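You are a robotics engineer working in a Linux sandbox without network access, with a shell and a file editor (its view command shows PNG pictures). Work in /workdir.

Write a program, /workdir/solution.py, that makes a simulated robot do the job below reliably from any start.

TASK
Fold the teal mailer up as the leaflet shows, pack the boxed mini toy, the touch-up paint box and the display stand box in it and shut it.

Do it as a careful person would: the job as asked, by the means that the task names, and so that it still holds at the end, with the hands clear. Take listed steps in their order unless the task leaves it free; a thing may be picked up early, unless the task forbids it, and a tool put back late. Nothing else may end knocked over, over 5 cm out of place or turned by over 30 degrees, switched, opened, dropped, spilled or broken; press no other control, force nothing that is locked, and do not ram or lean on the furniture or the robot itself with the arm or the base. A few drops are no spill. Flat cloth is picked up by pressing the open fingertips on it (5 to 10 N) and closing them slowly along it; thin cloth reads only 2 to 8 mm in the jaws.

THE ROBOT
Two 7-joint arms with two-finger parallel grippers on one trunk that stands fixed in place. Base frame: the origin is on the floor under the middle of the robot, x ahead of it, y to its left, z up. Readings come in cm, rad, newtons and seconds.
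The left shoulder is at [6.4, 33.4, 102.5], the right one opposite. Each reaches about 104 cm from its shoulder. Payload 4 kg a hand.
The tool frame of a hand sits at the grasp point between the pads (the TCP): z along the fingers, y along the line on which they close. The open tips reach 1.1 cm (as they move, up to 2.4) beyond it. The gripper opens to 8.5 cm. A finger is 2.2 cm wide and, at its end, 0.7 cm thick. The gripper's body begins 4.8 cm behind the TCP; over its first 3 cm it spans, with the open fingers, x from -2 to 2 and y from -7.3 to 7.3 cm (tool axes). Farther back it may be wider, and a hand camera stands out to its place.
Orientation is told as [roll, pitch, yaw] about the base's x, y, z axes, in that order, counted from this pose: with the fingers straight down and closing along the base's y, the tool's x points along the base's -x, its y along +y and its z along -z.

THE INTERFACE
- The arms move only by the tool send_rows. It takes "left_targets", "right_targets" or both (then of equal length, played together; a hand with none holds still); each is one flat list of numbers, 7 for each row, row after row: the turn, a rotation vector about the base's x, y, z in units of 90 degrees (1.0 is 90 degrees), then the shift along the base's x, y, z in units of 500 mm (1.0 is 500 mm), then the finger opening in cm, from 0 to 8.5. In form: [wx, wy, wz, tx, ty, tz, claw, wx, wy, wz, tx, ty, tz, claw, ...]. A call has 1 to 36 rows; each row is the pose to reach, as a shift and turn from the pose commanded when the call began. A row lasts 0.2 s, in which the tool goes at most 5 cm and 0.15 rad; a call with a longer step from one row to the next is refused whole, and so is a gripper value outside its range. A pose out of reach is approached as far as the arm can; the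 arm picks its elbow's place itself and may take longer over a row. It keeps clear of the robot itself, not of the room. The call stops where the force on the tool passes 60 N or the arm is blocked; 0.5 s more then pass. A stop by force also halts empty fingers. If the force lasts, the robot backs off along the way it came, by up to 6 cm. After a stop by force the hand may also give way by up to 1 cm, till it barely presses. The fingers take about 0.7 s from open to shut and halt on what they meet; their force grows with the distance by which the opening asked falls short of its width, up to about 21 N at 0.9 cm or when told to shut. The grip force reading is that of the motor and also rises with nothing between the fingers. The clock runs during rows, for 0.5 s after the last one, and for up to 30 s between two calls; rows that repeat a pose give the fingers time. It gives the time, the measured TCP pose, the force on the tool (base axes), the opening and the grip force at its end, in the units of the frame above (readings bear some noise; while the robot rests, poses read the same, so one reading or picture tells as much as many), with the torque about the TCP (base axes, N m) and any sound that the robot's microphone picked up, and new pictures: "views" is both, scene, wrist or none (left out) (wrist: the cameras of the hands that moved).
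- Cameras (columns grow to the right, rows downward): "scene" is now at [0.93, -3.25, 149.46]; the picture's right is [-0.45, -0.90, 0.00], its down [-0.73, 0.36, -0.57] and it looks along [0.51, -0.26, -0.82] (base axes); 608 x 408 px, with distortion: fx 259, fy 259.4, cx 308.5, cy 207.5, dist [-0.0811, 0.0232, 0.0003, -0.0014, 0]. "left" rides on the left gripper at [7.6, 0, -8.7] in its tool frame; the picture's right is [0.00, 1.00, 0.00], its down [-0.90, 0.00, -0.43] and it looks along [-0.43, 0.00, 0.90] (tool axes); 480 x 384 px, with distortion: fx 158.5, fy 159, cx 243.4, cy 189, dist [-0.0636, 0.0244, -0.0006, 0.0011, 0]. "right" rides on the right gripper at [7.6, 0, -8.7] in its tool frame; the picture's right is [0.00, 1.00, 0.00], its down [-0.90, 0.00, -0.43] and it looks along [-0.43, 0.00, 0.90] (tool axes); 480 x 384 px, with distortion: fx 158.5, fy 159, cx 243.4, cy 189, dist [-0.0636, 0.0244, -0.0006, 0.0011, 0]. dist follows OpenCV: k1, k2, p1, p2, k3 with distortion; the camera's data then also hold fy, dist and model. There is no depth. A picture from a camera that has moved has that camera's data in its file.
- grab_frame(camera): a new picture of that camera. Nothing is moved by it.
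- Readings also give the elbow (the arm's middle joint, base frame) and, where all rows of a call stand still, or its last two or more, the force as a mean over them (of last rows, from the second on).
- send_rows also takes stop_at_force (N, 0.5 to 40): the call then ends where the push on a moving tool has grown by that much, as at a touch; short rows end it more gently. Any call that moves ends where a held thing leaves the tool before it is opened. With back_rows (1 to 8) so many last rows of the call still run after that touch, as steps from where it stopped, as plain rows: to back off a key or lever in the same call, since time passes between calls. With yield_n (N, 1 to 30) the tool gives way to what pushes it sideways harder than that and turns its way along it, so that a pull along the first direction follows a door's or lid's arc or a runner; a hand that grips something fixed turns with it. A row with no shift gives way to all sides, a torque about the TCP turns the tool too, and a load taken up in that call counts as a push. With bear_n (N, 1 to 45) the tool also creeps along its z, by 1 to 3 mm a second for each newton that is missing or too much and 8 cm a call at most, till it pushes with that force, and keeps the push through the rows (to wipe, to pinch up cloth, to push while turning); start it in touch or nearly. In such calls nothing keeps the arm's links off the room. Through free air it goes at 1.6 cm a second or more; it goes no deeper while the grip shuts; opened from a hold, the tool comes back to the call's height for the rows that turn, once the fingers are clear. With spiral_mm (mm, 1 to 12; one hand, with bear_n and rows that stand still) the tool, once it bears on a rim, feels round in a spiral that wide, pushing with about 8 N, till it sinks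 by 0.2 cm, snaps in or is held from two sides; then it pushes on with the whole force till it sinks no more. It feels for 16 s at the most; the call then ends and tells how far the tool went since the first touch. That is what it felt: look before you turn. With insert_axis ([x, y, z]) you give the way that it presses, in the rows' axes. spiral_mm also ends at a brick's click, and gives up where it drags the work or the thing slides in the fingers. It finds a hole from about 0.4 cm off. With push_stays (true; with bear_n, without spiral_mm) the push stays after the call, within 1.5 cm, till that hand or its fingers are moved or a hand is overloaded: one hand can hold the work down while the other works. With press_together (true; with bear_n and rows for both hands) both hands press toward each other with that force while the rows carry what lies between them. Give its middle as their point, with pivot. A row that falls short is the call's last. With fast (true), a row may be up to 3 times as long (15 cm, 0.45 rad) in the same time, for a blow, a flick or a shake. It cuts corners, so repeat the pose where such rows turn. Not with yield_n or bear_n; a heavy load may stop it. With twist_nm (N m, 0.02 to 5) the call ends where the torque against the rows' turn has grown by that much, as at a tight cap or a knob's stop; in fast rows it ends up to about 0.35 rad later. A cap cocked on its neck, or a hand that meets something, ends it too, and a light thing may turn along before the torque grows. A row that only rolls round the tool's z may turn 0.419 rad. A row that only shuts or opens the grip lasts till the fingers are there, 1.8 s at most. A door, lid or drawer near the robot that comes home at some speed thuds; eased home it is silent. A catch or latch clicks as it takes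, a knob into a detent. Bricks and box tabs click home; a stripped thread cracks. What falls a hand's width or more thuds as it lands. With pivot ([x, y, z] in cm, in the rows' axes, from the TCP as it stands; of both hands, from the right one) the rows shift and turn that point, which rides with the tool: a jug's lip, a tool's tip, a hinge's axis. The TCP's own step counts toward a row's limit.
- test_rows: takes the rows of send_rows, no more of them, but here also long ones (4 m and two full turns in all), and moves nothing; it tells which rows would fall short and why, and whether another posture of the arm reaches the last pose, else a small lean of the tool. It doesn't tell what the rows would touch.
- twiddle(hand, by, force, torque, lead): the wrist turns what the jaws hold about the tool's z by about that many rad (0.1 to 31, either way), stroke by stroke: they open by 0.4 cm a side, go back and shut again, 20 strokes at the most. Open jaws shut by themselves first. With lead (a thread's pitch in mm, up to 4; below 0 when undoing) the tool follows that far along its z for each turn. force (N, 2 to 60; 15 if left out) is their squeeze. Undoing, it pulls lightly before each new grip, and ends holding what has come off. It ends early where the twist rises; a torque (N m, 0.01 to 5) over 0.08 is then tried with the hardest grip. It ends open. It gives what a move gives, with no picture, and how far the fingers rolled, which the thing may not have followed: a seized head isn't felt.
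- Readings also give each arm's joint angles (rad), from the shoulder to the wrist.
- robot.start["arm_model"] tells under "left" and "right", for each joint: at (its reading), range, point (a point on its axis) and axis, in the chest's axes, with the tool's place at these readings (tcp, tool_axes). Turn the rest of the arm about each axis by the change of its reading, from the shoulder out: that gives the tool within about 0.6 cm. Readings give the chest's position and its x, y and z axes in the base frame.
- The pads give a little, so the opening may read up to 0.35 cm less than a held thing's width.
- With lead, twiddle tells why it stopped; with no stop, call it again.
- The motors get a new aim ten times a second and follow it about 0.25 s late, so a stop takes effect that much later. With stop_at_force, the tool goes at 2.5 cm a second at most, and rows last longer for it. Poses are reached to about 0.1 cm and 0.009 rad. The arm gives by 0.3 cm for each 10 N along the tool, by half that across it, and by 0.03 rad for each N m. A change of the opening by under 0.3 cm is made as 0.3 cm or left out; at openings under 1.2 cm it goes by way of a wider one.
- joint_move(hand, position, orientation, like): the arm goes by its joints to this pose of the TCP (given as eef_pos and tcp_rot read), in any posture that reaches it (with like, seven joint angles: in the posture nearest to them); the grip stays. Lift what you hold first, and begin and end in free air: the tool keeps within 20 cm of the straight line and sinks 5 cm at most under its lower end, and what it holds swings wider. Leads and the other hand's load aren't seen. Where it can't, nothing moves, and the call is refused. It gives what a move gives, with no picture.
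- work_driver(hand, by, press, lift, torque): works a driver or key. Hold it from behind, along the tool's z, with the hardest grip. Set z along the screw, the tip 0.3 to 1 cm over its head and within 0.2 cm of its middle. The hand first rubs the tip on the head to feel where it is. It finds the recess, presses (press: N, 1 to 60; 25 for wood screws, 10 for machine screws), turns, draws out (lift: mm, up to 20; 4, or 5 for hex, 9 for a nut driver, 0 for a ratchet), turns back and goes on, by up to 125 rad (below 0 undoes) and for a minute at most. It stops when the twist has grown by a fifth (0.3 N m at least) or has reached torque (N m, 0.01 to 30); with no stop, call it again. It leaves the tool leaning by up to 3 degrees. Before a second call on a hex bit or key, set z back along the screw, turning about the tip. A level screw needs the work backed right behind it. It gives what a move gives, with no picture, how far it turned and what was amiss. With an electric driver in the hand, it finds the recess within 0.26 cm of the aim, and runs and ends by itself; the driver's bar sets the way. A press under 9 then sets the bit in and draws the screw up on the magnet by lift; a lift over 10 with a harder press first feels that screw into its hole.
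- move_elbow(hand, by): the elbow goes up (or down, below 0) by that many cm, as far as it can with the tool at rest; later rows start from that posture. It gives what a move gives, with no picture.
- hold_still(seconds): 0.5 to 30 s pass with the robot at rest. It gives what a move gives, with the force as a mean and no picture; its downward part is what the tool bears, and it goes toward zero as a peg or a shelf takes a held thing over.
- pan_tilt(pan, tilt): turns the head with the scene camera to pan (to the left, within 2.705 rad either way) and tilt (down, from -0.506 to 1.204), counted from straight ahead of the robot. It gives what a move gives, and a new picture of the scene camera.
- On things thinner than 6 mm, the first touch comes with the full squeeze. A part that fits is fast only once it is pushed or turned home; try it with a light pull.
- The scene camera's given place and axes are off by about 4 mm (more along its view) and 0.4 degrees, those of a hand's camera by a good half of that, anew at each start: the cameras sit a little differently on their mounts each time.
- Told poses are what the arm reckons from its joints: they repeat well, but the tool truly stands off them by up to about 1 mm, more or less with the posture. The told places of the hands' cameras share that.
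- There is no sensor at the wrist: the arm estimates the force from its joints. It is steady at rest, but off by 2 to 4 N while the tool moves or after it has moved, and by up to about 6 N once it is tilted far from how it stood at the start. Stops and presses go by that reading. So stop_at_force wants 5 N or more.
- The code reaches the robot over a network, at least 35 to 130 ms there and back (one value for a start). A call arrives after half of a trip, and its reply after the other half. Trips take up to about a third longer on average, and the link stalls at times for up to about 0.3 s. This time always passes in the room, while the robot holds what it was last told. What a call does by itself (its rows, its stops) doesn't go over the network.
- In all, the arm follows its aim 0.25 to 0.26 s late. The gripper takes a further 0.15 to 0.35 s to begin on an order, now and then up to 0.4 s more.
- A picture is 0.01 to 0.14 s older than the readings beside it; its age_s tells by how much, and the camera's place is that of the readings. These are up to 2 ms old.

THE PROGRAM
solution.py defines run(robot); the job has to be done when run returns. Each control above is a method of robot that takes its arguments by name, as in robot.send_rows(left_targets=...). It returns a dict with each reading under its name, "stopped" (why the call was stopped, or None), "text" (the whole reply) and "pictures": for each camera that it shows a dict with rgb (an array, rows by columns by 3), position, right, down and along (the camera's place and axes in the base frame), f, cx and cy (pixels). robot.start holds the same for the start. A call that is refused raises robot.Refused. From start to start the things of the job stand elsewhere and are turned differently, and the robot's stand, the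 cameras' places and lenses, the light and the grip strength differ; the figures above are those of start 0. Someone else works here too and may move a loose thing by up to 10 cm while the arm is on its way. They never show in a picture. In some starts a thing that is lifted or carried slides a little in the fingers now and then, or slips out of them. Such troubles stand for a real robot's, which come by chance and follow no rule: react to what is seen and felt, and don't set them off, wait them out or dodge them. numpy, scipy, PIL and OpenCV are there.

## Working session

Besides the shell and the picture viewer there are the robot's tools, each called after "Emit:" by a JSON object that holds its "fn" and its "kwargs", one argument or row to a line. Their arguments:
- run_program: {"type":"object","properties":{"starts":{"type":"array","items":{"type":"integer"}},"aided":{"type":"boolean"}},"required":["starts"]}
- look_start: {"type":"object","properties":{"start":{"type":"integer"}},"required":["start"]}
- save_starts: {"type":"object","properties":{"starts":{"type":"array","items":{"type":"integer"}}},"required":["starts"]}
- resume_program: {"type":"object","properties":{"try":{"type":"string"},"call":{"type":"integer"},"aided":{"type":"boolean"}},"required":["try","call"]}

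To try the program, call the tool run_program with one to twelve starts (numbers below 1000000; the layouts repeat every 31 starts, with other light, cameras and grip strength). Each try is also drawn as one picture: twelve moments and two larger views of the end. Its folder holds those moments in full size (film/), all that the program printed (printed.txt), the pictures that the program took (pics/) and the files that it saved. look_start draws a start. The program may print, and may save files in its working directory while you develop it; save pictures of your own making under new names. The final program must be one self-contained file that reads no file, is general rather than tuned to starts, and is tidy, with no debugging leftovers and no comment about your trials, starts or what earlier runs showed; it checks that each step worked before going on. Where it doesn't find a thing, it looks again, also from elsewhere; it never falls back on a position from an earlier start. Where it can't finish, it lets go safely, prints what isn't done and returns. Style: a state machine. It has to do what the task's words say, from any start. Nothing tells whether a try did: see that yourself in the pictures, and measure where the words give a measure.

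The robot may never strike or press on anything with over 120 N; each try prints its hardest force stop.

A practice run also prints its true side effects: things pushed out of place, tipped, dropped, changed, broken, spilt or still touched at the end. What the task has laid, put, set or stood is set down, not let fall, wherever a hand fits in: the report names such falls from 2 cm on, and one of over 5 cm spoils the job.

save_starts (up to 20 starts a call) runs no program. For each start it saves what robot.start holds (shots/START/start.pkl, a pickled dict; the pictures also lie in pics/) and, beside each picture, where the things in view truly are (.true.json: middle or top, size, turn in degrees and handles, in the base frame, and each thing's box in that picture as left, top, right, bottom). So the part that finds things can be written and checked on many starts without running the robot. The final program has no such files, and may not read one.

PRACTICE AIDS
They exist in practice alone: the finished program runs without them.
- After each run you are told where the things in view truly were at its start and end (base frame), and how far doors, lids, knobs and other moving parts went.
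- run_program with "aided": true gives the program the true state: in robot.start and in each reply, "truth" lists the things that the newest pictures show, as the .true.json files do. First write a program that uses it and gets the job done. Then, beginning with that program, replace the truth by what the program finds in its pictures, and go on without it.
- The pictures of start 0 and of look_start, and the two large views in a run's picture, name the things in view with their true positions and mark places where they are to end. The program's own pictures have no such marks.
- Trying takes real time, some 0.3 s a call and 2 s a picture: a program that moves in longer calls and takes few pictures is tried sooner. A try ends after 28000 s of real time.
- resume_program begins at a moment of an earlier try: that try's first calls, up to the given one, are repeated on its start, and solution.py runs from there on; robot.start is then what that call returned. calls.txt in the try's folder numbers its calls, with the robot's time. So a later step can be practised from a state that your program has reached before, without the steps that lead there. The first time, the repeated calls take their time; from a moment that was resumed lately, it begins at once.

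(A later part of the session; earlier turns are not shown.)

```bash
cd /workdir && cat src/b_vision.py
```

```text
# ---------------------------------------------------------------- seeing

def swell(mask, radius):
    return cv2.dilate(mask.astype(np.uint8), np.ones((2 * radius + 1,) * 2, np.uint8)) > 0


def blobs(mask):
    """The connected parts of a mask, largest first."""
    _, labels, stats, _ = cv2.connectedComponentsWithStats(mask.astype(np.uint8))
    return [labels == i + 1 for i in np.argsort(-stats[1:, cv2.CC_STAT_AREA])[:12]]


def shrink(mask, radius):
    return ~swell(~mask, radius)


def enclosed(mask):
    """A mask with its narrow gaps closed and its holes filled."""
    closed = shrink(swell(mask, 2), 2).astype(np.uint8)
    rims = cv2.findContours(closed, cv2.RETR_EXTERNAL, cv2.CHAIN_APPROX_SIMPLE)[0]
    return cv2.drawContours(closed, rims, -1, 1, cv2.FILLED) > 0


class View:
    """A picture freed of distortion, with its camera and the part of it that the robot may hide."""

    def __init__(self, picture, robot_boxes, camera='scene', mount=np.zeros(6)):
        self.K = vec((picture['f'], 0, picture['cx']), (0, picture.get('fy', picture['f']), picture['cy']), (0, 0, 1))
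        self.camera, self.told = camera, (vec(picture['position']), vec(picture['right'], picture['down'], picture['along']))
        self.remount(mount)
        rgb = cv2.undistort(np.ascontiguousarray(picture['rgb'], np.uint8), self.K, vec(picture.get('dist', [0] * 5)))
        self.rgb = cv2.GaussianBlur(rgb.astype(np.float32), (0, 0), 0.6)
        self.hue, self.saturation, self.value = cv2.split(cv2.cvtColor(self.rgb / 255, cv2.COLOR_RGB2HSV))
        self.hidden = self.region(robot_boxes) | swell(self.value < 0.17, 1)

    def remount(self, mount):
        """Puts the camera off its told place by a shift and a turn, both in its own axes."""
        position, axes = self.told
        self.position, self.axes = position + mount[:3] @ axes, Rotation.from_rotvec(np.radians(mount[3:])).as_matrix() @ axes

    def project(self, points):
        local = (points - self.position) @ self.axes.T
        local[..., 2] = np.maximum(local[..., 2], 0.5)
        return (local @ self.K.T)[..., :2] / local[..., 2:]

    def lift(self, mask, height=0.0):
        """Where the pixels of a mask lie, if they show something at this height over the table."""
        rays = np.c_[columns, rows, np.ones(len(rows))] @ np.linalg.inv(self.K).T @ self.axes
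        rays = rays[rays[:, 2] < -0.1]
        return self.position + rays * ((TABLE_Z + height - self.position[2]) / rays[:, 2:])

    def region(self, solids):
        """The pixels that these convex solids, given by their corners, cover."""
        mask = np.zeros(self.value.shape, np.uint8)
        for corners in solids:
            if ((corners - self.position) @ self.axes[2]).min() > 1.5:
                cv2.fillConvexPoly(mask, cv2.convexHull(np.round(self.project(corners)).astype(np.int32)), 1)
        return mask > 0

    def teal(self):
        red, green, blue = cv2.split(self.rgb)
        return (green - red > 0.14 * (green + red) + 2) & (blue > red)

    def wood(self):
        return (self.hue > 22) & (self.hue < 44) & (self.saturation > 0.44) & (self.value > 0.4) & ~self.hidden

    def mailer_weights(self, leaflet=None, box=False):
        """For each pixel, from 1 (shows the mailer) through 0 (can't tell) to -1 (doesn't).
        Once the mailer is a box, its contents and the print on its lid don't speak against it."""
        teal = self.teal()
        shade = self.rgb[..., 1] - self.rgb[..., 0]
        high, low = (f(shade, np.ones((5, 5), np.uint8)) for f in (cv2.dilate, cv2.erode))
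        ramp = np.clip((2 * shade - high - low) / (high - low + 1) * 1.5, -1, 1)
        weights = np.where(swell(teal, 1) & swell(~teal, 2), ramp, 2.0 * teal - 1)
        weights[self.hidden & (weights < 0)] = 0
        if box:
            weights[shrink(enclosed(teal), 1) & (weights < 0)] = 0
        if leaflet is not None:
            weights[self.region([leaflet]) & (weights > 0)] *= 0.25
        return weights.astype(np.float32)

    def wood_colour(self):
        wood = self.wood()
        return (np.median(self.hue[wood]), np.median(self.saturation[wood])) if wood.sum() > 200 else (32, 0.57)

    def item_colour(self, name):
        """The pixels of an item's colour, which is judged against the wood of the table."""
        hue, saturation = self.wood_colour()
        if name == 'touch-up paint box':
            return (self.hue > 250) & (self.hue < 335) & (self.saturation > 0.2) & (self.value > 0.15)
        if name == 'display stand box':
            return (self.hue > hue + 6.5) & (self.hue < 66) & (self.saturation > saturation - 0.12) & (self.value > 0.3)
        redder = (self.saturation - saturation) / 0.2 + np.minimum((hue - self.hue) / 6, 1)
        return (self.hue > 8) & (self.hue < hue - 1) & (redder > 0.95) & (self.value > 0.3)


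class Match:
    """Scores outlines in space by how well they cover what a view shows of a thing."""

    def __init__(self, view, weights, around, zoom):
        self.view, self.zoom = view, zoom
        pixels, size = view.project(around), vec(weights.shape[::-1])
        self.corner = np.clip(pixels.min(axis=0) - 4, 0, size - 2).astype(int)
        end = np.clip(pixels.max(axis=0) + 4, self.corner + 2, size).astype(int)
        crop = weights[self.corner[1]:end[1], self.corner[0]:end[0]]
        self.weights = cv2.resize(crop, None, fx=zoom, fy=zoom, interpolation=cv2.INTER_LINEAR)

    def draw(self, outlines):
        mask = np.zeros(self.weights.shape, np.uint8)
        pixels = (self.view.project(np.vstack(outlines)) - self.corner + 0.5) * self.zoom - 0.5
        pixels = np.round(np.clip(pixels, -5000, 5000) * 16).astype(np.int32)
        for part in np.split(pixels, np.cumsum([len(o) for o in outlines])[:-1]):
            cv2.fillConvexPoly(mask, cv2.convexHull(part), 1, cv2.LINE_8, 4)
        return mask

    def score(self, outlines):
        mask = self.draw(outlines)
        return cv2.mean(self.weights, mask)[0] * cv2.countNonZero(mask) / self.zoom ** 2

    def agreement(self, outlines):
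        """Shared area over joint area of the outlines and the thing seen, and how much of them is in sight."""
        mask, seen = self.draw(outlines) > 0, self.weights > 0.1
        shared = (mask & seen).sum()
        wrong = (mask & (self.weights < -0.3)).sum() + (~mask & (self.weights > 0.3)).sum()
        return shared / max(1, shared + wrong), (mask & (np.abs(self.weights) > 0.1)).sum() / max(1, mask.sum())


def climb(score, start, steps, rounds=(1, 0.25)):
    """The values near the given ones that score best."""
    best, steps = vec(start), vec(steps)
    for size in rounds:
        simplex = np.vstack([np.zeros(len(best)), np.eye(len(best))]) * size
        best = best + steps * minimize(lambda x: -score(best + steps * x), simplex[0], method='Nelder-Mead',
                                       options=dict(initial_simplex=simplex, xatol=0.03, fatol=0.5,
                                                    maxfev=70 * len(best))).x
    return best


def mailer_outlines(frame, angles):
    return [frame.to_base(outline) for outline in fold(angles).values()]


def mailer_matches(views, frame, angles, leaflet, room, zoom):
    points = np.vstack(list(fold(angles).values()))
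    around = frame.to_base(box_corners(points.min(axis=0) - (room, room, 0), points.max(axis=0) + room))
    box = all(angles.get(('inner', s)) for s in SIDES)
    return [Match(view, view.mailer_weights(leaflet, box), around, zoom) for view in views]


def fit_mailer(matches, frame, angles, creases=(), fixed=False):
    """Refines the mailer's place, unless it is fixed, and the angles of the named creases."""
    def state(values):
        place = frame if fixed else Frame(*values[len(creases):])
        return place, {**angles, **dict(zip(creases, values))}

    def score(values):
        outlines = mailer_outlines(*state(values))
        return sum(m.score(outlines) for m in matches) - 0.5 * np.sum(((values - start) / steps) ** 2)

    start = vec([angles.get(c, 0) for c in creases] + [frame.x, frame.y, frame.yaw] * (not fixed))
    steps = vec([6] * len(creases) + [0.8, 0.8, 3] * (not fixed))
    return state(climb(score, start, steps))


def search_mailer(view, frames, angles, leaflet):
    """The best of many places for the mailer, refined."""
    matches = mailer_matches([view], frames[0], angles, leaflet, 35, 1)
    shape = list(fold(angles).values())
    ranked = sorted(frames, key=lambda f: -matches[0].score([f.to_base(o) for o in shape]))
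    fits = [fit_mailer(matches, frame, angles)[0] for frame in ranked[:3]]
    return max(fits, key=lambda f: matches[0].score(mailer_outlines(f, angles)))


def find_blank(view):
    """The flat blank's place, wherever it is in the view, or None."""
    parts = blobs(view.teal())
    if not parts or parts[0].sum() < 1500:
        return None
    x, y, _ = view.lift(parts[0]).mean(axis=0)
    frames = [Frame(x + dx, y + dy, yaw).moved(0, -4.5)
              for yaw in range(-180, 180, 10) for dx, dy in product((0, -4, 4), repeat=2)]
    frame = search_mailer(view, frames, {}, None)
    match = Match(view, np.minimum(view.mailer_weights(), 1.0 * swell(parts[0], 2)).astype(np.float32),
                  np.vstack(mailer_outlines(frame, {})), 1)
    fit, in_sight = match.agreement(mailer_outlines(frame, {}))
    return frame if fit > 0.8 and in_sight > 0.4 else None


def blank_rim():
    """Points along the outer edge of the flat blank, and the outward direction at each."""
    outlines, rim = [outline[:, :2].astype(np.float32) for outline in fold({}).values()], []
    for outline in outlines:
        for a, b in zip(outline, np.roll(outline, -1, axis=0)):
            outward = vec(b[1] - a[1], a[0] - b[0]) / length(b - a)
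            outward *= np.sign(outward @ (a - outline.mean(axis=0)))
            rim += [((*point, 0), (*outward, 0)) for point in np.linspace(a, b, int(length(b - a) / 0.7) + 2)[1:-1]
                    if max(cv2.pointPolygonTest(o, (point + outward).tolist(), True) for o in outlines) < -0.8]
    return vec(rim).transpose(1, 0, 2)


def trace_rim(view, frame, points, outward):
    """The rim's points that a view shows, the pixels where it shows them and the outward direction there."""
    facing = ((frame.from_base(view.position) - points) * outward).sum(axis=1) > 0
    points = points + np.outer(~facing, (0, 0, 2 * HALF_CARD))
    pixels, beyond, along = (view.project(frame.to_base(points + 0.2 * way)) for way in (0, outward, outward @ rz(90)))
    across = (along - pixels)[:, ::-1] * (1, -1) / length(along - pixels)[:, None]
    across *= np.sign((across * (beyond - pixels)).sum(axis=1))[:, None]
    line = (pixels[:, None] + np.linspace(-4, 4, 17)[:, None] * across[:, None]).astype(np.float32)
    shade, teal, hidden = (cv2.remap(layer.astype(np.float32), line, None, cv2.INTER_LINEAR, borderValue=1) for layer in (
        view.rgb[..., 1] - view.rgb[..., 0], view.teal(), view.hidden | (view.value == 0)))
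    good = (teal[:, :2].min(axis=1) == 1) & (teal[:, -2:].max(axis=1) == 0) & (hidden.max(axis=1) == 0)
    inner, outer = shade[good, :2].mean(axis=1, keepdims=True), shade[good, -2:].mean(axis=1, keepdims=True)
    offset = np.clip((shade[good] - outer) / (inner - outer), 0, 1).sum(axis=1, keepdims=True) / 2 - 4.25
    return points[good], pixels[good] + offset * across[good], across[good]


def tune_cameras(views, frame):
    """How each camera really sits on its mount, and where the flat blank is, from all views of it together."""
    rim, doubt = blank_rim(), np.outer((1, 0.6, 0.6), (0.4, 0.4, 0.7, 0.4, 0.4, 0.4))

    def settle(values):
        mounts = dict(zip(CAMERAS, values[4:].reshape(3, 6) * doubt))
        for view in views:
            view.remount(mounts[view.camera])
        return mounts, frame.moved(*values[:3])

    def errors(values):
        place = settle(values)[1]
        return np.concatenate([values[3:]] + [
            np.tanh(((view.project(place.to_base(points)) - pixels) * across).sum(axis=1) + 0.3 * values[3])
            for view, (points, pixels, across) in zip(views, traces)])
    found = np.zeros(22)
    for _ in range(4):
        traces = [trace_rim(view, settle(found)[1], *rim) for view in views]
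        found = least_squares(errors, found, max_nfev=8).x
    return settle(found)


class Table:
    """The wooden table and the leaflet on it, in a frame at its front left corner."""

    THICKNESS = 2.5
    LEAFLET_WIDTH, LEAFLET_DEPTH, LEAFLET_HEIGHT, LEAFLET_LEAN = 42, 15.5, 28.5, 17

    def __init__(self, view, blank):
        near = swell(view.region(mailer_outlines(blank, {})), 4)
        wood = swell(shrink(view.wood(), 1), 1)
        parts = [part for part in blobs(wood) if (part & near).any()]
        if not parts:
            raise Trouble('the table is not in sight')
        points = view.lift(np.any(parts, axis=0))
        points = points[length(points - blank.origin) < 65]
        self.frame = Frame(0, 0, self.heading(points, blank.yaw))
        local, eye = self.frame.from_base(points), self.frame.from_base(view.position)
        low, high = np.percentile(local, (0.1, 99.9), axis=0)
        low += np.maximum(low - eye, 0) * self.THICKNESS / eye[2]
        high -= np.maximum(eye - high, 0) * self.THICKNESS / eye[2]
        self.frame = self.frame.moved(*low[:2])
        self.width, self.depth = (high - low)[:2]
        self.find_leaflet(view)

    @staticmethod
    def heading(points, near):
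        """The heading for which the most of the table's outline runs along the front and the sides."""
        hull = cv2.convexHull(points[:, :2].astype(np.float32))[:, 0]
        rim = np.vstack([np.linspace(a, b, int(length(b - a) * 2) + 1) for a, b in zip(hull, np.roll(hull, -1, 0))])

        def support(yaw):
            x, y = (rim @ rz(yaw)[:2, :2]).T
            return np.exp(-np.min([x - x.min(), x.max() - x, y - y.min(), y.max() - y], axis=0)).sum()
        return max(near + np.arange(-45, 45, 0.5), key=support)

    def find_leaflet(self, view):
        """The leaflet is a board that leans back; it shows white where the table would show wood."""
        def board(x, foot, height):
            return self.frame.to_base([(x + end * self.LEAFLET_WIDTH / 2, foot + along * sin(self.LEAFLET_LEAN),
                                        along * cos(self.LEAFLET_LEAN)) for end in SIDES for along in (0, height)])

        def score(values):
            return match.score([board(*values, self.LEAFLET_HEIGHT)]) - 2 * abs(values[0] - self.width / 2) - 2 * values[1]
        wood = view.wood()
        white = (view.saturation < 0.33) & (view.value > 0.8 * np.median(view.value[wood])) & ~view.hidden
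        top = self.frame.to_base(box_corners((0, 0, 0), (self.width, self.depth, 0)))
        match = Match(view, ((1.0 * white - wood) * view.region([top])).astype(np.float32), top, 2)
        start = max(product(self.width / 2 + np.arange(-6, 7, 2), self.depth * np.arange(0.6, 0.9, 0.02)), key=score)
        self.leaflet_x, self.leaflet_foot = climb(score, start, (1, 1))
        self.leaflet = board(self.leaflet_x, self.leaflet_foot - 1, self.LEAFLET_HEIGHT + 2)

    def inside(self, points):
        """How far points lie inside the table's free top."""
        x, y, _ = np.moveaxis(self.frame.from_base(points), -1, 0)
        return np.min([x, self.width - x, y, self.leaflet_foot + 8 - y], axis=0)

    def gap(self, points):
        """How far points are from the leaflet and from the wall behind the table."""
        x, y, z = np.moveaxis(self.frame.from_base(points) - (self.leaflet_x, self.leaflet_foot, 0), -1, 0)
        outside = np.stack([np.abs(x) - self.LEAFLET_WIDTH / 2, z * sin(self.LEAFLET_LEAN) - y * cos(self.LEAFLET_LEAN),
                            z - self.LEAFLET_HEIGHT], axis=-1)
        return np.minimum(box_distance(outside, -100, 0), self.LEAFLET_DEPTH - y) - 0.7


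Found = namedtuple('Found', 'frame size quality in_sight close_up', defaults=[False])


def item_patches(view, name, allowed, height):
    """The parts of a view that may show an item. Print and glare cut its colour up, so patches that lie
    close are taken together, both without and with the pale spots that touch them."""
    colour, span = shrink(swell(view.item_colour(name), 1), 1), length(vec(ITEMS[name]))
    pale = (view.saturation < view.wood_colour()[1] - 0.1) & ~view.teal()
    labellings = [cv2.connectedComponents((colour | (pale & (view.value > least))).astype(np.uint8))[1]
                  for least in (0.85, 0.7, 0.4)]
    patches = [(patch, view.lift(patch, height)) for patch in blobs(colour)]
    patches = [(patch, points.mean(axis=0)) for patch, points in patches if len(points) > 15]
    patches = [(patch, middle) for patch, middle in patches if allowed(middle)]
    for first, middle in patches:
        joined = np.any([patch for patch, other in patches
                         if length(other - middle) < 0.55 * ITEMS[name][1] and patch.sum() > 0.12 * first.sum()], axis=0)
        yield joined
        for labels in labellings:
            grown = np.isin(labels, labels[joined])
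            if 1.03 < grown.sum() / joined.sum() < 15 and length(view.lift(grown, height) - middle).max() < 1.3 * span:
                joined = grown
                yield joined


def find_item(view, name, allowed, floor=0.0):
    """Where an item lies in a view, flat or on its side, among the places that pass the test 'allowed'; or None."""
    (width, depth, height), hidden, results = ITEMS[name], view.hidden | swell(view.teal(), 1), []
    for patch in item_patches(view, name, allowed, floor + height / 2):
        x, y, _ = view.lift(patch, floor + height / 2).mean(axis=0)
        solid = np.zeros(patch.shape, np.uint8)
        cv2.fillConvexPoly(solid, cv2.convexHull(cv2.findNonZero(patch.astype(np.uint8))), 1)
        weights = cv2.GaussianBlur(np.where(hidden, solid, 2.0 * solid - 1).astype(np.float32), (0, 0), 0.7)
        match = Match(view, weights, Frame(x, y, 0).to_base(box_corners((-8, -8, 0), (8, 8, 6))), 3)
        for size, doubt in (((width, depth, height), 1), ((height, depth, width), 0.85)):
            corners = item_corners(size) + (0, 0, floor)

            def outline(values):
                blur = np.clip(values[3], -0.15, 0.35) * np.sign(corners - corners.mean(axis=0))
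                return [Frame(*values[:3]).to_base(corners + blur)]

            def score(values):
                return match.score(outline(values))
            best = climb(score, max(((x, y, yaw, 0.1) for yaw in range(0, 180, 10)), key=score), (0.6, 0.6, 10, 0.15))
            fit, in_sight = match.agreement(outline(best))
            results.append(Found(Frame(*best[:3]), size, fit * doubt, in_sight))
    best = max(results, key=lambda found: found.quality * found.in_sight, default=None)
    return best if best and best.quality > 0.55 else None


def fit_top(view, found):
    """Refines an item's place, seen from close by, by the edges of its top, which shade and glare don't shift."""
    corners = item_corners(found.size)[[1, 3, 7, 5]]
    edges = list(zip(corners, np.roll(corners, -1, axis=0)))
    rim = vec([np.linspace(a, b, 24)[2:-2] for a, b in edges])
    outward = vec([(a + b) * (1, 1, 0) / length((a + b)[:2]) for a, b in edges])[:, None]

    def score(values):
        pixels = (view.project(found.frame.moved(*values).to_base(rim + way * outward)) for way in (-0.13, 0.13))
        inner, outer = (cv2.remap(view.rgb, p.astype(np.float32), None, cv2.INTER_LINEAR) for p in pixels)
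        return 10 * np.sqrt(length(inner - outer)).sum()
    shifts = np.linspace(-0.75, 0.75, 11)
    start = max(product(shifts, shifts, range(-12, 13, 3)), key=score)
    return found._replace(frame=found.frame.moved(*climb(score, start, (0.1, 0.1, 1.5))))
```

```bash
cd /workdir && cat src/c_moves.py src/d_plan.py
```

```text
# ---------------------------------------------------------------- the moves, in the mailer's frame
# Folded card springs back by over a third, so each crease is bent well past square and held there.

# A finger's way round a crease, the seconds that it stays, and its way back.
Stroke = namedtuple('Stroke', 'side out seconds back')
# Fingertips that pin the card to the table, and how far they are sent into it.
Pin = namedtuple('Pin', 'side pose depth')

UPRIGHT_GRIP = aim(90, -90, 22)
LID_HINGE = vec(0, 6.275, 6.375)
LID_LENGTH = 11.9


def edge_at(point, R, width=0, across=0, along=0):
    """The pose that puts an edge of the fingertips, so far off in the tool's x and y, at a point."""
    return Pose(vec(point) - R[:, 0] * across - R[:, 1] * along, R, width)


def lowest_edge_at(point, R, width=0):
    return edge_at(point, R, width, -1.1 * np.sign(R[2, 0]) * (abs(R[2, 0]) > 0.05))


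def raised(pose, height):
    return pose._replace(p=pose.p + (0, 0, height))


def pin_for_drag(s):
    return Pin(s, lowest_edge_at((4 * s, 3, 0), aim(180, 0, 35, s), 4), 0.6)


def pin_back_wall(s):
    return Pin(s, lowest_edge_at((4 * s, 10.2, 0), aim(90, 0, 35, s)), 1.8)


def pin_base(s):
    return Pin(s, lowest_edge_at((3.7 * s, 3.7, 0), aim(180, 0, 40, s)), 1.8)


def pin_side(s):
    return Pin(s, lowest_edge_at((19.2 * s, 0, 0), aim(140, -40, 30, s), 6.5), 1.8)


def swing_stroke(s):
    """Gets under the overhanging front edge and swings the base up, which breaks the back crease."""
    R = aim(90, -90, 25)

    def at(angle, radius=17):
        return edge_at((5 * s, 6.15 - radius * cos(angle), 0.13 + radius * sin(angle)), R, across=1.1)
    out = [edge_at((5 * s, -14, -2.8), R, across=1.1), at(-9.5, 17.6), at(-3, 17.4), at(5, 17.3)]
    return Stroke(s, out + [at(a) for a in (15, 30, 45, 60, 68)], 4, [at(a) for a in (60, 45, 30, 15)] + [at(15, 22)])


def front_stroke(s, start=0, most=150):
    """Gets under the overhanging front wall, or behind it if it is up already, and bends it over."""
    R = aim(90, -90, 25)

    def at(angle, radius=5):
        y, z = -6.15 - radius * cos(angle) - 0.13 * sin(angle), 0.13 + radius * sin(angle) - 0.13 * cos(angle)
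        return edge_at((np.interp(angle, (20, 70), (5, 3.6)) * s, y, z), R, across=1.1)
    if start < 35:
        out = [edge_at((5 * s, -14, -2.8), R, across=1.1), at(-29, 5.9), at(-10, 5.3), at(5, 5.2), at(20, 5.1)]
    else:
        out = [at(start - 22, 8.5), at(start - 22)]
    out += [at(a) for a in (45, 70, 90, 115, 130, most) if a > start - 20]
    return Stroke(s, out, 7, [at(a) for a in (125, 105, 85, 65)] + [at(60, 9)])


def behind_wing(s, angle, radius=14):
    point = (11.7 * s, 6.15 + radius * cos(angle) + 0.9 * sin(angle), radius * sin(angle) - 0.2 * cos(angle))
    return edge_at(point, aim(180, 0, 28, s), across=1.1)


def back_stroke(s, start, most=165):
    """Raises the back wall by the lid's wing, slides down onto the wall itself and bends it over."""
    def on_wall(angle, x, radius):
        point = (x * s, 6.85 + radius * cos(angle) + 0.13 * sin(angle), radius * sin(angle) - 0.13 * cos(angle))
        return edge_at(point, aim(180, 25, 25, s), across=-1.1)
    out = [behind_wing(s, start - 8, 17.5)] + [behind_wing(s, a) for a in np.linspace(start - 8, 118, 8)]
    out += [on_wall(128, 11, 13), on_wall(136, 7.5, 11), on_wall(142, 5, 8), on_wall(146, 4, 5.5), on_wall(most, 4, 5.5)]
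    back = [on_wall(146, 4, 5.5), on_wall(138, 5, 8), on_wall(130, 7.5, 11), on_wall(122, 11, 13)]
    return Stroke(s, out, 7, back + [behind_wing(s, a) for a in (110, 95, 80, 70)] + [behind_wing(s, 70, 18)])


def nudge_stroke(s, start):
    """Sets the back wall square again after its ears have pushed it out."""
    out = [behind_wing(s, start - 10, 18), behind_wing(s, start - 10), behind_wing(s, 85), behind_wing(s, 94)]
    return Stroke(s, out, 2, [behind_wing(s, 72), behind_wing(s, 72, 18)])


def ear_stroke(s, wall, wall_angle=85):
    """Sweeps an ear round its crease. At the back the hand leans far, to keep clear of the lid and its wing."""
    hinge = 6.2 + 1.8 * cos(wall_angle)

    def at(angle, radius=4.2):
        x, y = (9 + radius * cos(angle)) * s, hinge - radius * sin(angle)
        if wall == 'front':
            return Pose(vec(x, -y, 2.8), aim(180, 0, 5, s), 0)
        toward, lean, z = (np.interp(angle, (0, 45, 95), steps) for steps in ((-10, -35, -68), (55, 50, 43), (3.2, 3.6, 3.9)))
        return Pose(vec(x, y, z), aim(toward + 180, toward, lean, s), 0)
    out = [at(-38, 9), at(-60, 6.6), at(-30, 4.6), at(0, 4.4)] if wall == 'back' else [at(-46, 6.4), at(-27, 5.3), at(0, 4.7)]
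    out += [at(20, 4.4)] + [at(a) for a in (45, 70, 95, 115, 133)]
    return Stroke(s, out, 5, [at(a) for a in (115, 95, 70, 45)] + [at(30, 7)])


def wing_stroke(s, start=0):
    def at(angle, radius=4.3):
        toward = np.interp(angle, (30, 60, 90, 115, 138), (0, -10, -25, -42, -60))
        return Pose(vec((8.2 + radius * cos(angle)) * s, 6.5 - radius * sin(angle), 11.3), aim(150, toward, 55, s), 0)
    behind = min(-32, start - 22)
    out = [at(behind + 7, 8.5), at(behind, 4.9)] + [at(a) for a in (-10, 15, 40, 65, 90, 105, 120, 135)]
    return Stroke(s, out, 5, [at(a) for a in (115, 95, 75, 55)] + [at(50, 8)])


def on_front_wall(s, width=0, y=-6.25, lean=36):
    return Pose(vec(3.7 * s, y, 4.0), aim(180, 0, lean, s), width)


def tipped(s, angle, pivot):
    """The grip on the front wall, with the blank tipped about a line on that hand's side."""
    pose, R, line = on_front_wall(s), ry(angle * s), vec(pivot * s, 0, 0)
    return Pose(line + R @ (pose.p - line), R @ pose.R, 0)


def side_wall_paths(s):
    """A finger's ways to go under a side's strip, to lift it, to stand it up and to roll it inward."""
    def finger(x, z, width=0, outward=10, forward=22):
        return edge_at((x * s, 0, z), ry(outward * s) @ aim(90, -90, forward), width, along=-s * width / 2)

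    def lifting(angle, outward, forward, radius=11.4):
        return finger(9.3 + radius * cos(angle) + 0.9 * sin(angle), radius * sin(angle) - 0.6 * cos(angle), 0, outward, forward)

    def rolling(angle):
        x = 9 + 4.8 * cos(angle) + (0.825 if angle < 180 else 0.125) * sin(angle)
        width = np.clip(9.5 - x + min(1.3, (270 - angle) / 40), 0.9, 6.6)
        return finger(x, 6.4 + 4.8 * sin(angle) - 0.15 * cos(angle), width)
    return ([finger(26, 2, 0, 40, 0), finger(21.3, 1.8, 0, 40, 0)],
            [lifting(15, 40, 0, 11.8), lifting(25, 40, 0, 11.6)],
            [lifting(*a) for a in ((35, 40, 4), (45, 40, 8), (60, 33, 14), (75, 22, 19), (92, 10, 22))],
            [rolling(a) for a in range(105, 256, 15)] + [on_side_wall(s, 1.5)])


def on_side_wall(s, width, rock=0):
    return Pose(vec(8.98 * s, 0, 2), ry(rock * s) @ UPRIGHT_GRIP, width)


def over_side_wall(s, z):
    return lowest_edge_at((8.6 * s, 0, z), UPRIGHT_GRIP)


def on_side_top(s, z):
    """One fingertip on top of a side wall, clear of the lid."""
    R = aim(90, 0, 40, s)
    return edge_at((9.15 * s, -2, z), R, 3, along=1.5 * np.sign(R[2, 1]))


def on_lid(lid, distance):
    return LID_HINGE + distance * vec(0, -sin(lid), cos(lid))


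def on_flap(lid, flap, distance):
    return on_lid(lid, LID_LENGTH) + distance * vec(0, -sin(lid + flap), cos(lid + flap))


def flap_grip(s, lid, flap, width=0, distance=2.6):
    return Pose(on_flap(lid, flap, distance) + (3.5 * s, 0, 0), rx(lid + flap) @ aim(180, 0, 30, s), width)


def flap_path(s, start=0):
    return [flap_grip(s, -flap / 12, flap) for flap in np.linspace(start, 92, 7)]


def tuck_paths(s, start=0):
    """One finger bends the flap in and the other brings the lid down, till the flap is behind the
    front wall; then the second finger alone presses the lid home."""
    def both(lid, flap, lean=0, width=None, distance=3.2):
        front = on_flap(lid, flap, distance) + HALF_CARD * vec(0, cos(lid + flap), sin(lid + flap))
        across, normal = vec(0, cos(lean), sin(lean)), vec(0, cos(lid), sin(lid))
        width = width or ((LID_HINGE - front) @ normal + HALF_CARD) / (across @ normal)
        return Pose(front + across * width / 2 + (3 * s, 0, 0), rx(lean) @ aim(180, 0, 0, s), width)

    def level(y, lean, width):
        return Pose(vec(3 * s, y, 7.05) + width / 2 * vec(0, cos(lean), sin(lean)), rx(lean) @ aim(180, 0, 0, s), width)

    def rear(lid, distance):
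        point = on_lid(lid, distance) + HALF_CARD * vec(0, cos(lid), sin(lid)) + (3 * s, 0, 0)
        return Pose(point - 4 * vec(0, cos(10), sin(10)), rx(10) @ aim(180, 0, 0, s), 8)
    bend = [both(start + lid, flap, 0, width, distance) for lid, flap, width, distance in (
        (-5, 20, 6, 7), (0, 32, 6, 4.2), (1, 52, 6, 4.3), (6, 62, 6, 4.3), (9, 80, 5.5, 4), (10, 100, 4.5, 3.6))]
    lower = [both(lid, 110) for lid in np.linspace(start + 14, 45, 4)] + [both(55, 110, 3), both(62, 110, 9)]
    enter = [both(67, 108, 13), both(71, 106, 16), level(-5.4, 9, 5.7), level(-5.7, 2, 6)]
    return bend + lower, enter, [level(-8, 2, 8), rear(86, 7.7), rear(90, 8), rear(92, 8)]


def lid_stroke(s, start, flap):
    """Gets under the flap of a lid that is half shut and stands it up again."""
    def at(lid, x=6, below=1.2):
        point = on_flap(lid, flap, 3.3) - below * vec(0, cos(lid + flap), sin(lid + flap))
        return Pose(point + (x * s, 0, 0), aim(180, 0, 46, s), 0)
    first = min(start + 10, 66)
    out = [at(first, 12)] + [at(lid) for lid in np.linspace(first, -14, 8)]
    return Stroke(s, out, 4, [at(0), at(20, 6, 2), at(20, 13, 2)])


def in_mailer(x, z, width=0, y=0.1):
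    return Pose(vec(x, y, z), UPRIGHT_GRIP, width)


def poses_of(*parts):
    """(side, pose) for all poses of strokes, pins and (side, poses) pairs."""
    poses = []
    for part in parts:
        if isinstance(part, Stroke):
            poses += [(part.side, pose) for pose in part.out + part.back]
        elif isinstance(part, Pin):
            poses.append((part.side, part.pose))
        else:
            poses += [(part[0], pose) for pose in part[1]]
    return poses


def front_work(s):
    return poses_of(swing_stroke(s), front_stroke(s), pin_back_wall(-s), pin_base(-s))


def back_work(s):
    return poses_of(back_stroke(s, 25), nudge_stroke(s, 78), pin_side(-s))


def wall_work(_=None):
    return [pose for s in SIDES for pose in poses_of(
        ear_stroke(s, 'back'), ear_stroke(s, 'front'), pin_side(s), (s, [on_front_wall(s)]),
        (s, sum(side_wall_paths(s), [])))]


def wing_work(s):
    return poses_of(wing_stroke(s), (-s, [on_front_wall(-s)]))


def flap_work(s):
    return poses_of((s, flap_path(s) + [flap_grip(s, 0, 0, 5, 8)]), (-s, [on_front_wall(-s)]))


def tuck_work(s):
    return poses_of((s, sum(tuck_paths(s), [])), (-s, [on_side_top(-s, 6)]))


def reopening_work(s):
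    return poses_of(lid_stroke(s, 55, 55), (-s, [on_side_top(-s, 6)]))


# ---------------------------------------------------------------- planning

# Boxes around the blank, (half width, least y, greatest y), and around it and the fingers that fold it.
LOW_PARTS = ((23, -6.2, 6.2), (14.7, -12.4, 12.4))
FLAT_PARTS = LOW_PARTS + ((13.6, 0, 24), (7.7, 0, 30))
WORK_PARTS = LOW_PARTS + ((27, -1.5, 1.5), (17, -10, 12.4))

ARMS_APART = 14
TRUNK = (-30, -24), (13, 24)

Grasp = namedtuple('Grasp', 'side pose width')


def footprint_gap(frames, parts, points):
    """For each point, its least distance from these parts of the mailer at any of these places."""
    return np.min([box_distance(frame.from_base(points)[..., :2], (-x, y0), (x, y1))
                   for frame in frames for x, y0, y1 in parts], axis=0)


def way_between(start, end):
    return [start.toward(end, share) for share in np.linspace(0, 1, int(start.apart(end, 23) / 5) + 2)]


class Planner:
    """Chooses places for the mailer and the items, and the hands that work on them."""

    def __init__(self, arms, table):
        self.arms, self.table, self.known = arms, table, {}

    def room(self, poses, origins, yaw):
        """For each place of a frame: by how much these (side, pose) are in reach, clear of the leaflet,
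        and away from under the other arm."""
        R, origins = rz(yaw), np.atleast_2d(origins)[:, None]
        wrists = vec([wrist_of(pose) for _, pose in poses]) @ R.T + origins
        cameras = vec([pose.p + pose.R @ (5, 0, -12) for _, pose in poses]) @ R.T + origins
        sides = vec([side for side, _ in poses])
        rooms = [self.table.gap(wrists) - 6, self.table.gap(cameras) - 6, box_distance(wrists[..., :2], *TRUNK)]
        for s in set(sides):
            arm, own = self.arms[s], wrists[:, sides == s]
            span, other = (own.mean(axis=1, keepdims=True) - arm.shoulder)[..., :2], (wrists[:, sides != s] - arm.shoulder)[..., :2]
            share = np.clip((other * span).sum(axis=-1) / length(span) ** 2, 0, 1)
            rooms += [arm.margin(own), (length(other - share[..., None] * span) - ARMS_APART) / 2]
        return np.hstack(rooms).min(axis=1)

    def room_for(self, work, side, origins, yaw):
        if (work, side) not in self.known:
            self.known[work, side] = work(side)
        return self.room(self.known[work, side], origins, yaw)

    def either(self, work, origins, yaw):
        return np.maximum(*(self.room_for(work, s, origins, yaw) for s in SIDES))

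    def best_side(self, work, frame):
        return max(SIDES, key=lambda s: self.room_for(work, s, frame.origin, frame.yaw)[0])

    def support(self, points, origins, yaw):
        points = np.c_[points, np.zeros(len(points))] @ rz(yaw).T + np.atleast_2d(origins)[:, None]
        return self.table.inside(points).min(axis=1)

    def wall_room(self, origins, yaw):
        resting = list(product((-9.3, 9.3), (-6.2, 6.2))) + [(-19.8, 0), (19.8, 0)]
        return np.min([self.room_for(wall_work, 0, origins, yaw), self.either(back_work, origins, yaw),
                       2 * self.support(resting, origins, yaw) - 3], axis=0)

    def lid_room(self, origins, yaw):
        resting = list(product((-9.3, 9.3), (-6.2, 6.2)))
        return np.min([self.room_for(wing_work, s, origins, yaw) for s in SIDES]
                      + [self.either(work, origins, yaw) for work in (flap_work, tuck_work)]
                      + [2 * self.support(resting, origins, yaw) - 2], axis=0)

    def work_place(self, start, room, items):
        """The place on the table with the best room that is near the start and disturbs few items."""
        table, ranked = self.table, []
        grid = list(product(np.arange(12, table.width - 11, 2), np.arange(7, 32, 2), [0]))
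        origins = table.frame.to_base(grid)
        for yaw in start.yaw + np.arange(-110, 111, 5):
            if abs(wrap(yaw - table.frame.yaw)) < 80:
                score = np.minimum(room(origins, yaw), 4) - 0.04 * length(origins - start.origin) - 0.02 * abs(yaw - start.yaw)
                ranked += [(score[i], Frame(*origins[i, :2], yaw)) for i in np.argsort(-score)[:25]]
        ranked = sorted(ranked, key=lambda entry: -entry[0])[:120]
        return max(ranked, key=lambda entry: entry[0] - sum(
            cost for corners, cost in items if self.in_the_way(start, entry[1], corners)))[1]

    @staticmethod
    def in_the_way(start, end, corners):
        return min(footprint_gap(way_between(start, end), LOW_PARTS, corners).min(),
                   footprint_gap([end], WORK_PARTS, corners).min()) < 1.0

    def short_of_edge(self, frame, side):
        """How much farther the blank has to stick out over the table's front for a finger to get under it."""
        return self.table.frame.from_base(frame.to_base([(5 * side + dx, -9.8, 0) for dx in (-1.5, 1.5)]))[:, 1].max()

    def edge_place(self, start, items, enough=4):
        """Where along the table's front the blank is to overhang, and the hand that goes under it."""
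        options = []
        for side, slide in product(SIDES, np.arange(-30, 31, 2)):
            short = self.short_of_edge(start, side)
            shift = self.table.frame.R @ (slide, np.clip(0, -short - 3, -short - 0.6), 0)
            frame = Frame(start.x + shift[0], start.y + shift[1], start.yaw)
            room = min(self.room_for(front_work, side, frame.origin, frame.yaw)[0],
                       self.support([(-3.7 * side, 3.7), (-4 * side, 10.2), (0, 20)], frame.origin, frame.yaw)[0] - 1.2)
            upset = sum(footprint_gap(way_between(start, frame)[1:], FLAT_PARTS, c).min() < 0.5 for c in items)
            options.append((min(room, enough) - 0.1 * length(shift) - upset, frame, side))
        return max(options, key=lambda option: option[0])[1:]

    def look_pose(self, side, frame, scenery):
        """A pose beside the mailer from which the hand's camera sees it and the head's view stays free."""
        beside = bearing(frame.origin) - 100 * side

        def at(way):
            return Pose(frame.origin + vec(22 * cos(way), 22 * sin(way), 17), aim(way + 180, way, 38), 0)

        def score(way):
            room = min(self.room([(side, at(way))], (0, 0, 0), 0)[0], hand_gap(at(way), scenery), 5)
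            return room - 0.06 * abs(way - beside)
        return at(max(beside + np.arange(-60, 61, 6), key=score))

    def aside(self, side, points):
        """A pose near a hand's own shoulder that keeps clear of these points."""
        poses = [Pose(vec(x, -side * y, TABLE_Z + 27), aim(side * 45), 0) for x, y in ((38, 36), (33, 42), (30, 50))]
        return max(poses, key=lambda pose: min(hand_gap(pose, points), 8))

    def grasps(self, item, leans, scenery, headings=(90, 270)):
        """The ways to take an item, in its own frame, that are in reach and clear: (room, grasp), best first."""
        options = []
        for side, heading, lean, spare in product(SIDES, headings, leans, (2.2, 1.2)):
            width = item.size[0] if heading % 180 else item.size[1]
            low = max(0.3 + 1.1 * sin(lean), item.size[2] - 1.3)
            pose = Pose(vec(0, 0, low), aim(heading, heading + 180, lean), min(8.5, width + spare))
            room = self.hand_room(side, item.frame.place(pose))
            if room > 0:
                room = min(room, 4 * hand_gap(item.frame.place(pose), scenery), 3)
                penalty = (0.5 * (width > item.size[0]) - 0.4 * spare + lean / 100
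                           + length(item.frame.origin - self.arms[side].shoulder) / 12)
                options.append((room - penalty, room, Grasp(side, pose, width)))
        return [option[1:] for option in sorted(options, key=lambda option: -option[0]) if option[1] > 0]

    def hand_room(self, side, pose):
        """The room of one pose in the base frame; the camera must not point at the arm's own shoulder."""
        home = bearing(self.arms[side].shoulder - wrist_of(pose))
        return min(self.room([(side, pose)], (0, 0, 0), 0)[0], (abs(wrap(unaim(pose.R)[0] - home)) - 35) / 5)

    def packing_grasp(self, item, mailer, scenery):
        """(room, grasp) of the best way to take an item so that it can go straight into the mailer."""
        for room, grasp in self.grasps(item, (22,), scenery):
            inside = min(self.hand_room(grasp.side, mailer.place(in_mailer(x, z, 4)))
                         for x, z in ((-2.5, 1), (2.5, 1), (0, 10)))
            if inside > 0:
                return min(room, inside), grasp
        return -1, None

    def parking(self, item, others, keep_out, mailer, scenery, later):
        """(grasp, place) to set an item down out of the way, where it can be packed from later; or None.
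        The scenery is what stands about now, 'later' what will when the item is packed."""
        table, corners = self.table, cover(item_corners(item.size)[[0, 2, 6, 4]], 3)
        spots = table.frame.to_base(list(product(np.arange(3, table.width, 2), np.arange(3, table.depth, 2), [0])))

        def free(points):
            return np.min([keep_out(points), table.inside(points), table.gap(points)]
                          + [length(points - other.frame.origin) - 5 for other in others], axis=0)
        space = free(spots) - 3
        order = [i for i in np.argsort(0.08 * length(spots - item.frame.origin) - np.minimum(space, 2.5)) if space[i] > -1]
        options, grasps = [], self.grasps(item, (0, 22, 32, 40, 48), scenery, range(0, 360, 90))
        for side in SIDES:
            shoulder = self.arms[side].shoulder
            near = [spots[i] for i in order if length((spots[i] - shoulder)[:2]) < 78]
            for room, grasp in [option for option in grasps if option[1].side == side][:2]:
                found = []
                for spot, offset in product(near[:60:2], (0, -35, 35, -70, 70, 110, -110)):
                    place = Frame(*spot[:2], bearing(spot - shoulder) + offset - unaim(grasp.pose.R)[0])
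                    pose = place.place(grasp.pose)
                    fit = min(self.hand_room(side, pose), free(place.to_base(corners)).min(), 3)
                    if fit > max([0] + found):
                        fit = min(fit, 4 * hand_gap(pose, scenery), self.packing_grasp(item._replace(frame=place), mailer, later)[0])
                        found.append(fit)
                        options.append((min(fit, 2) + room / 2 - length(spot - item.frame.origin) / 20, fit, grasp, place))
        return max((option for option in options if option[1] > 0.5), key=lambda option: option[0], default=(None,) * 4)[2:]
```

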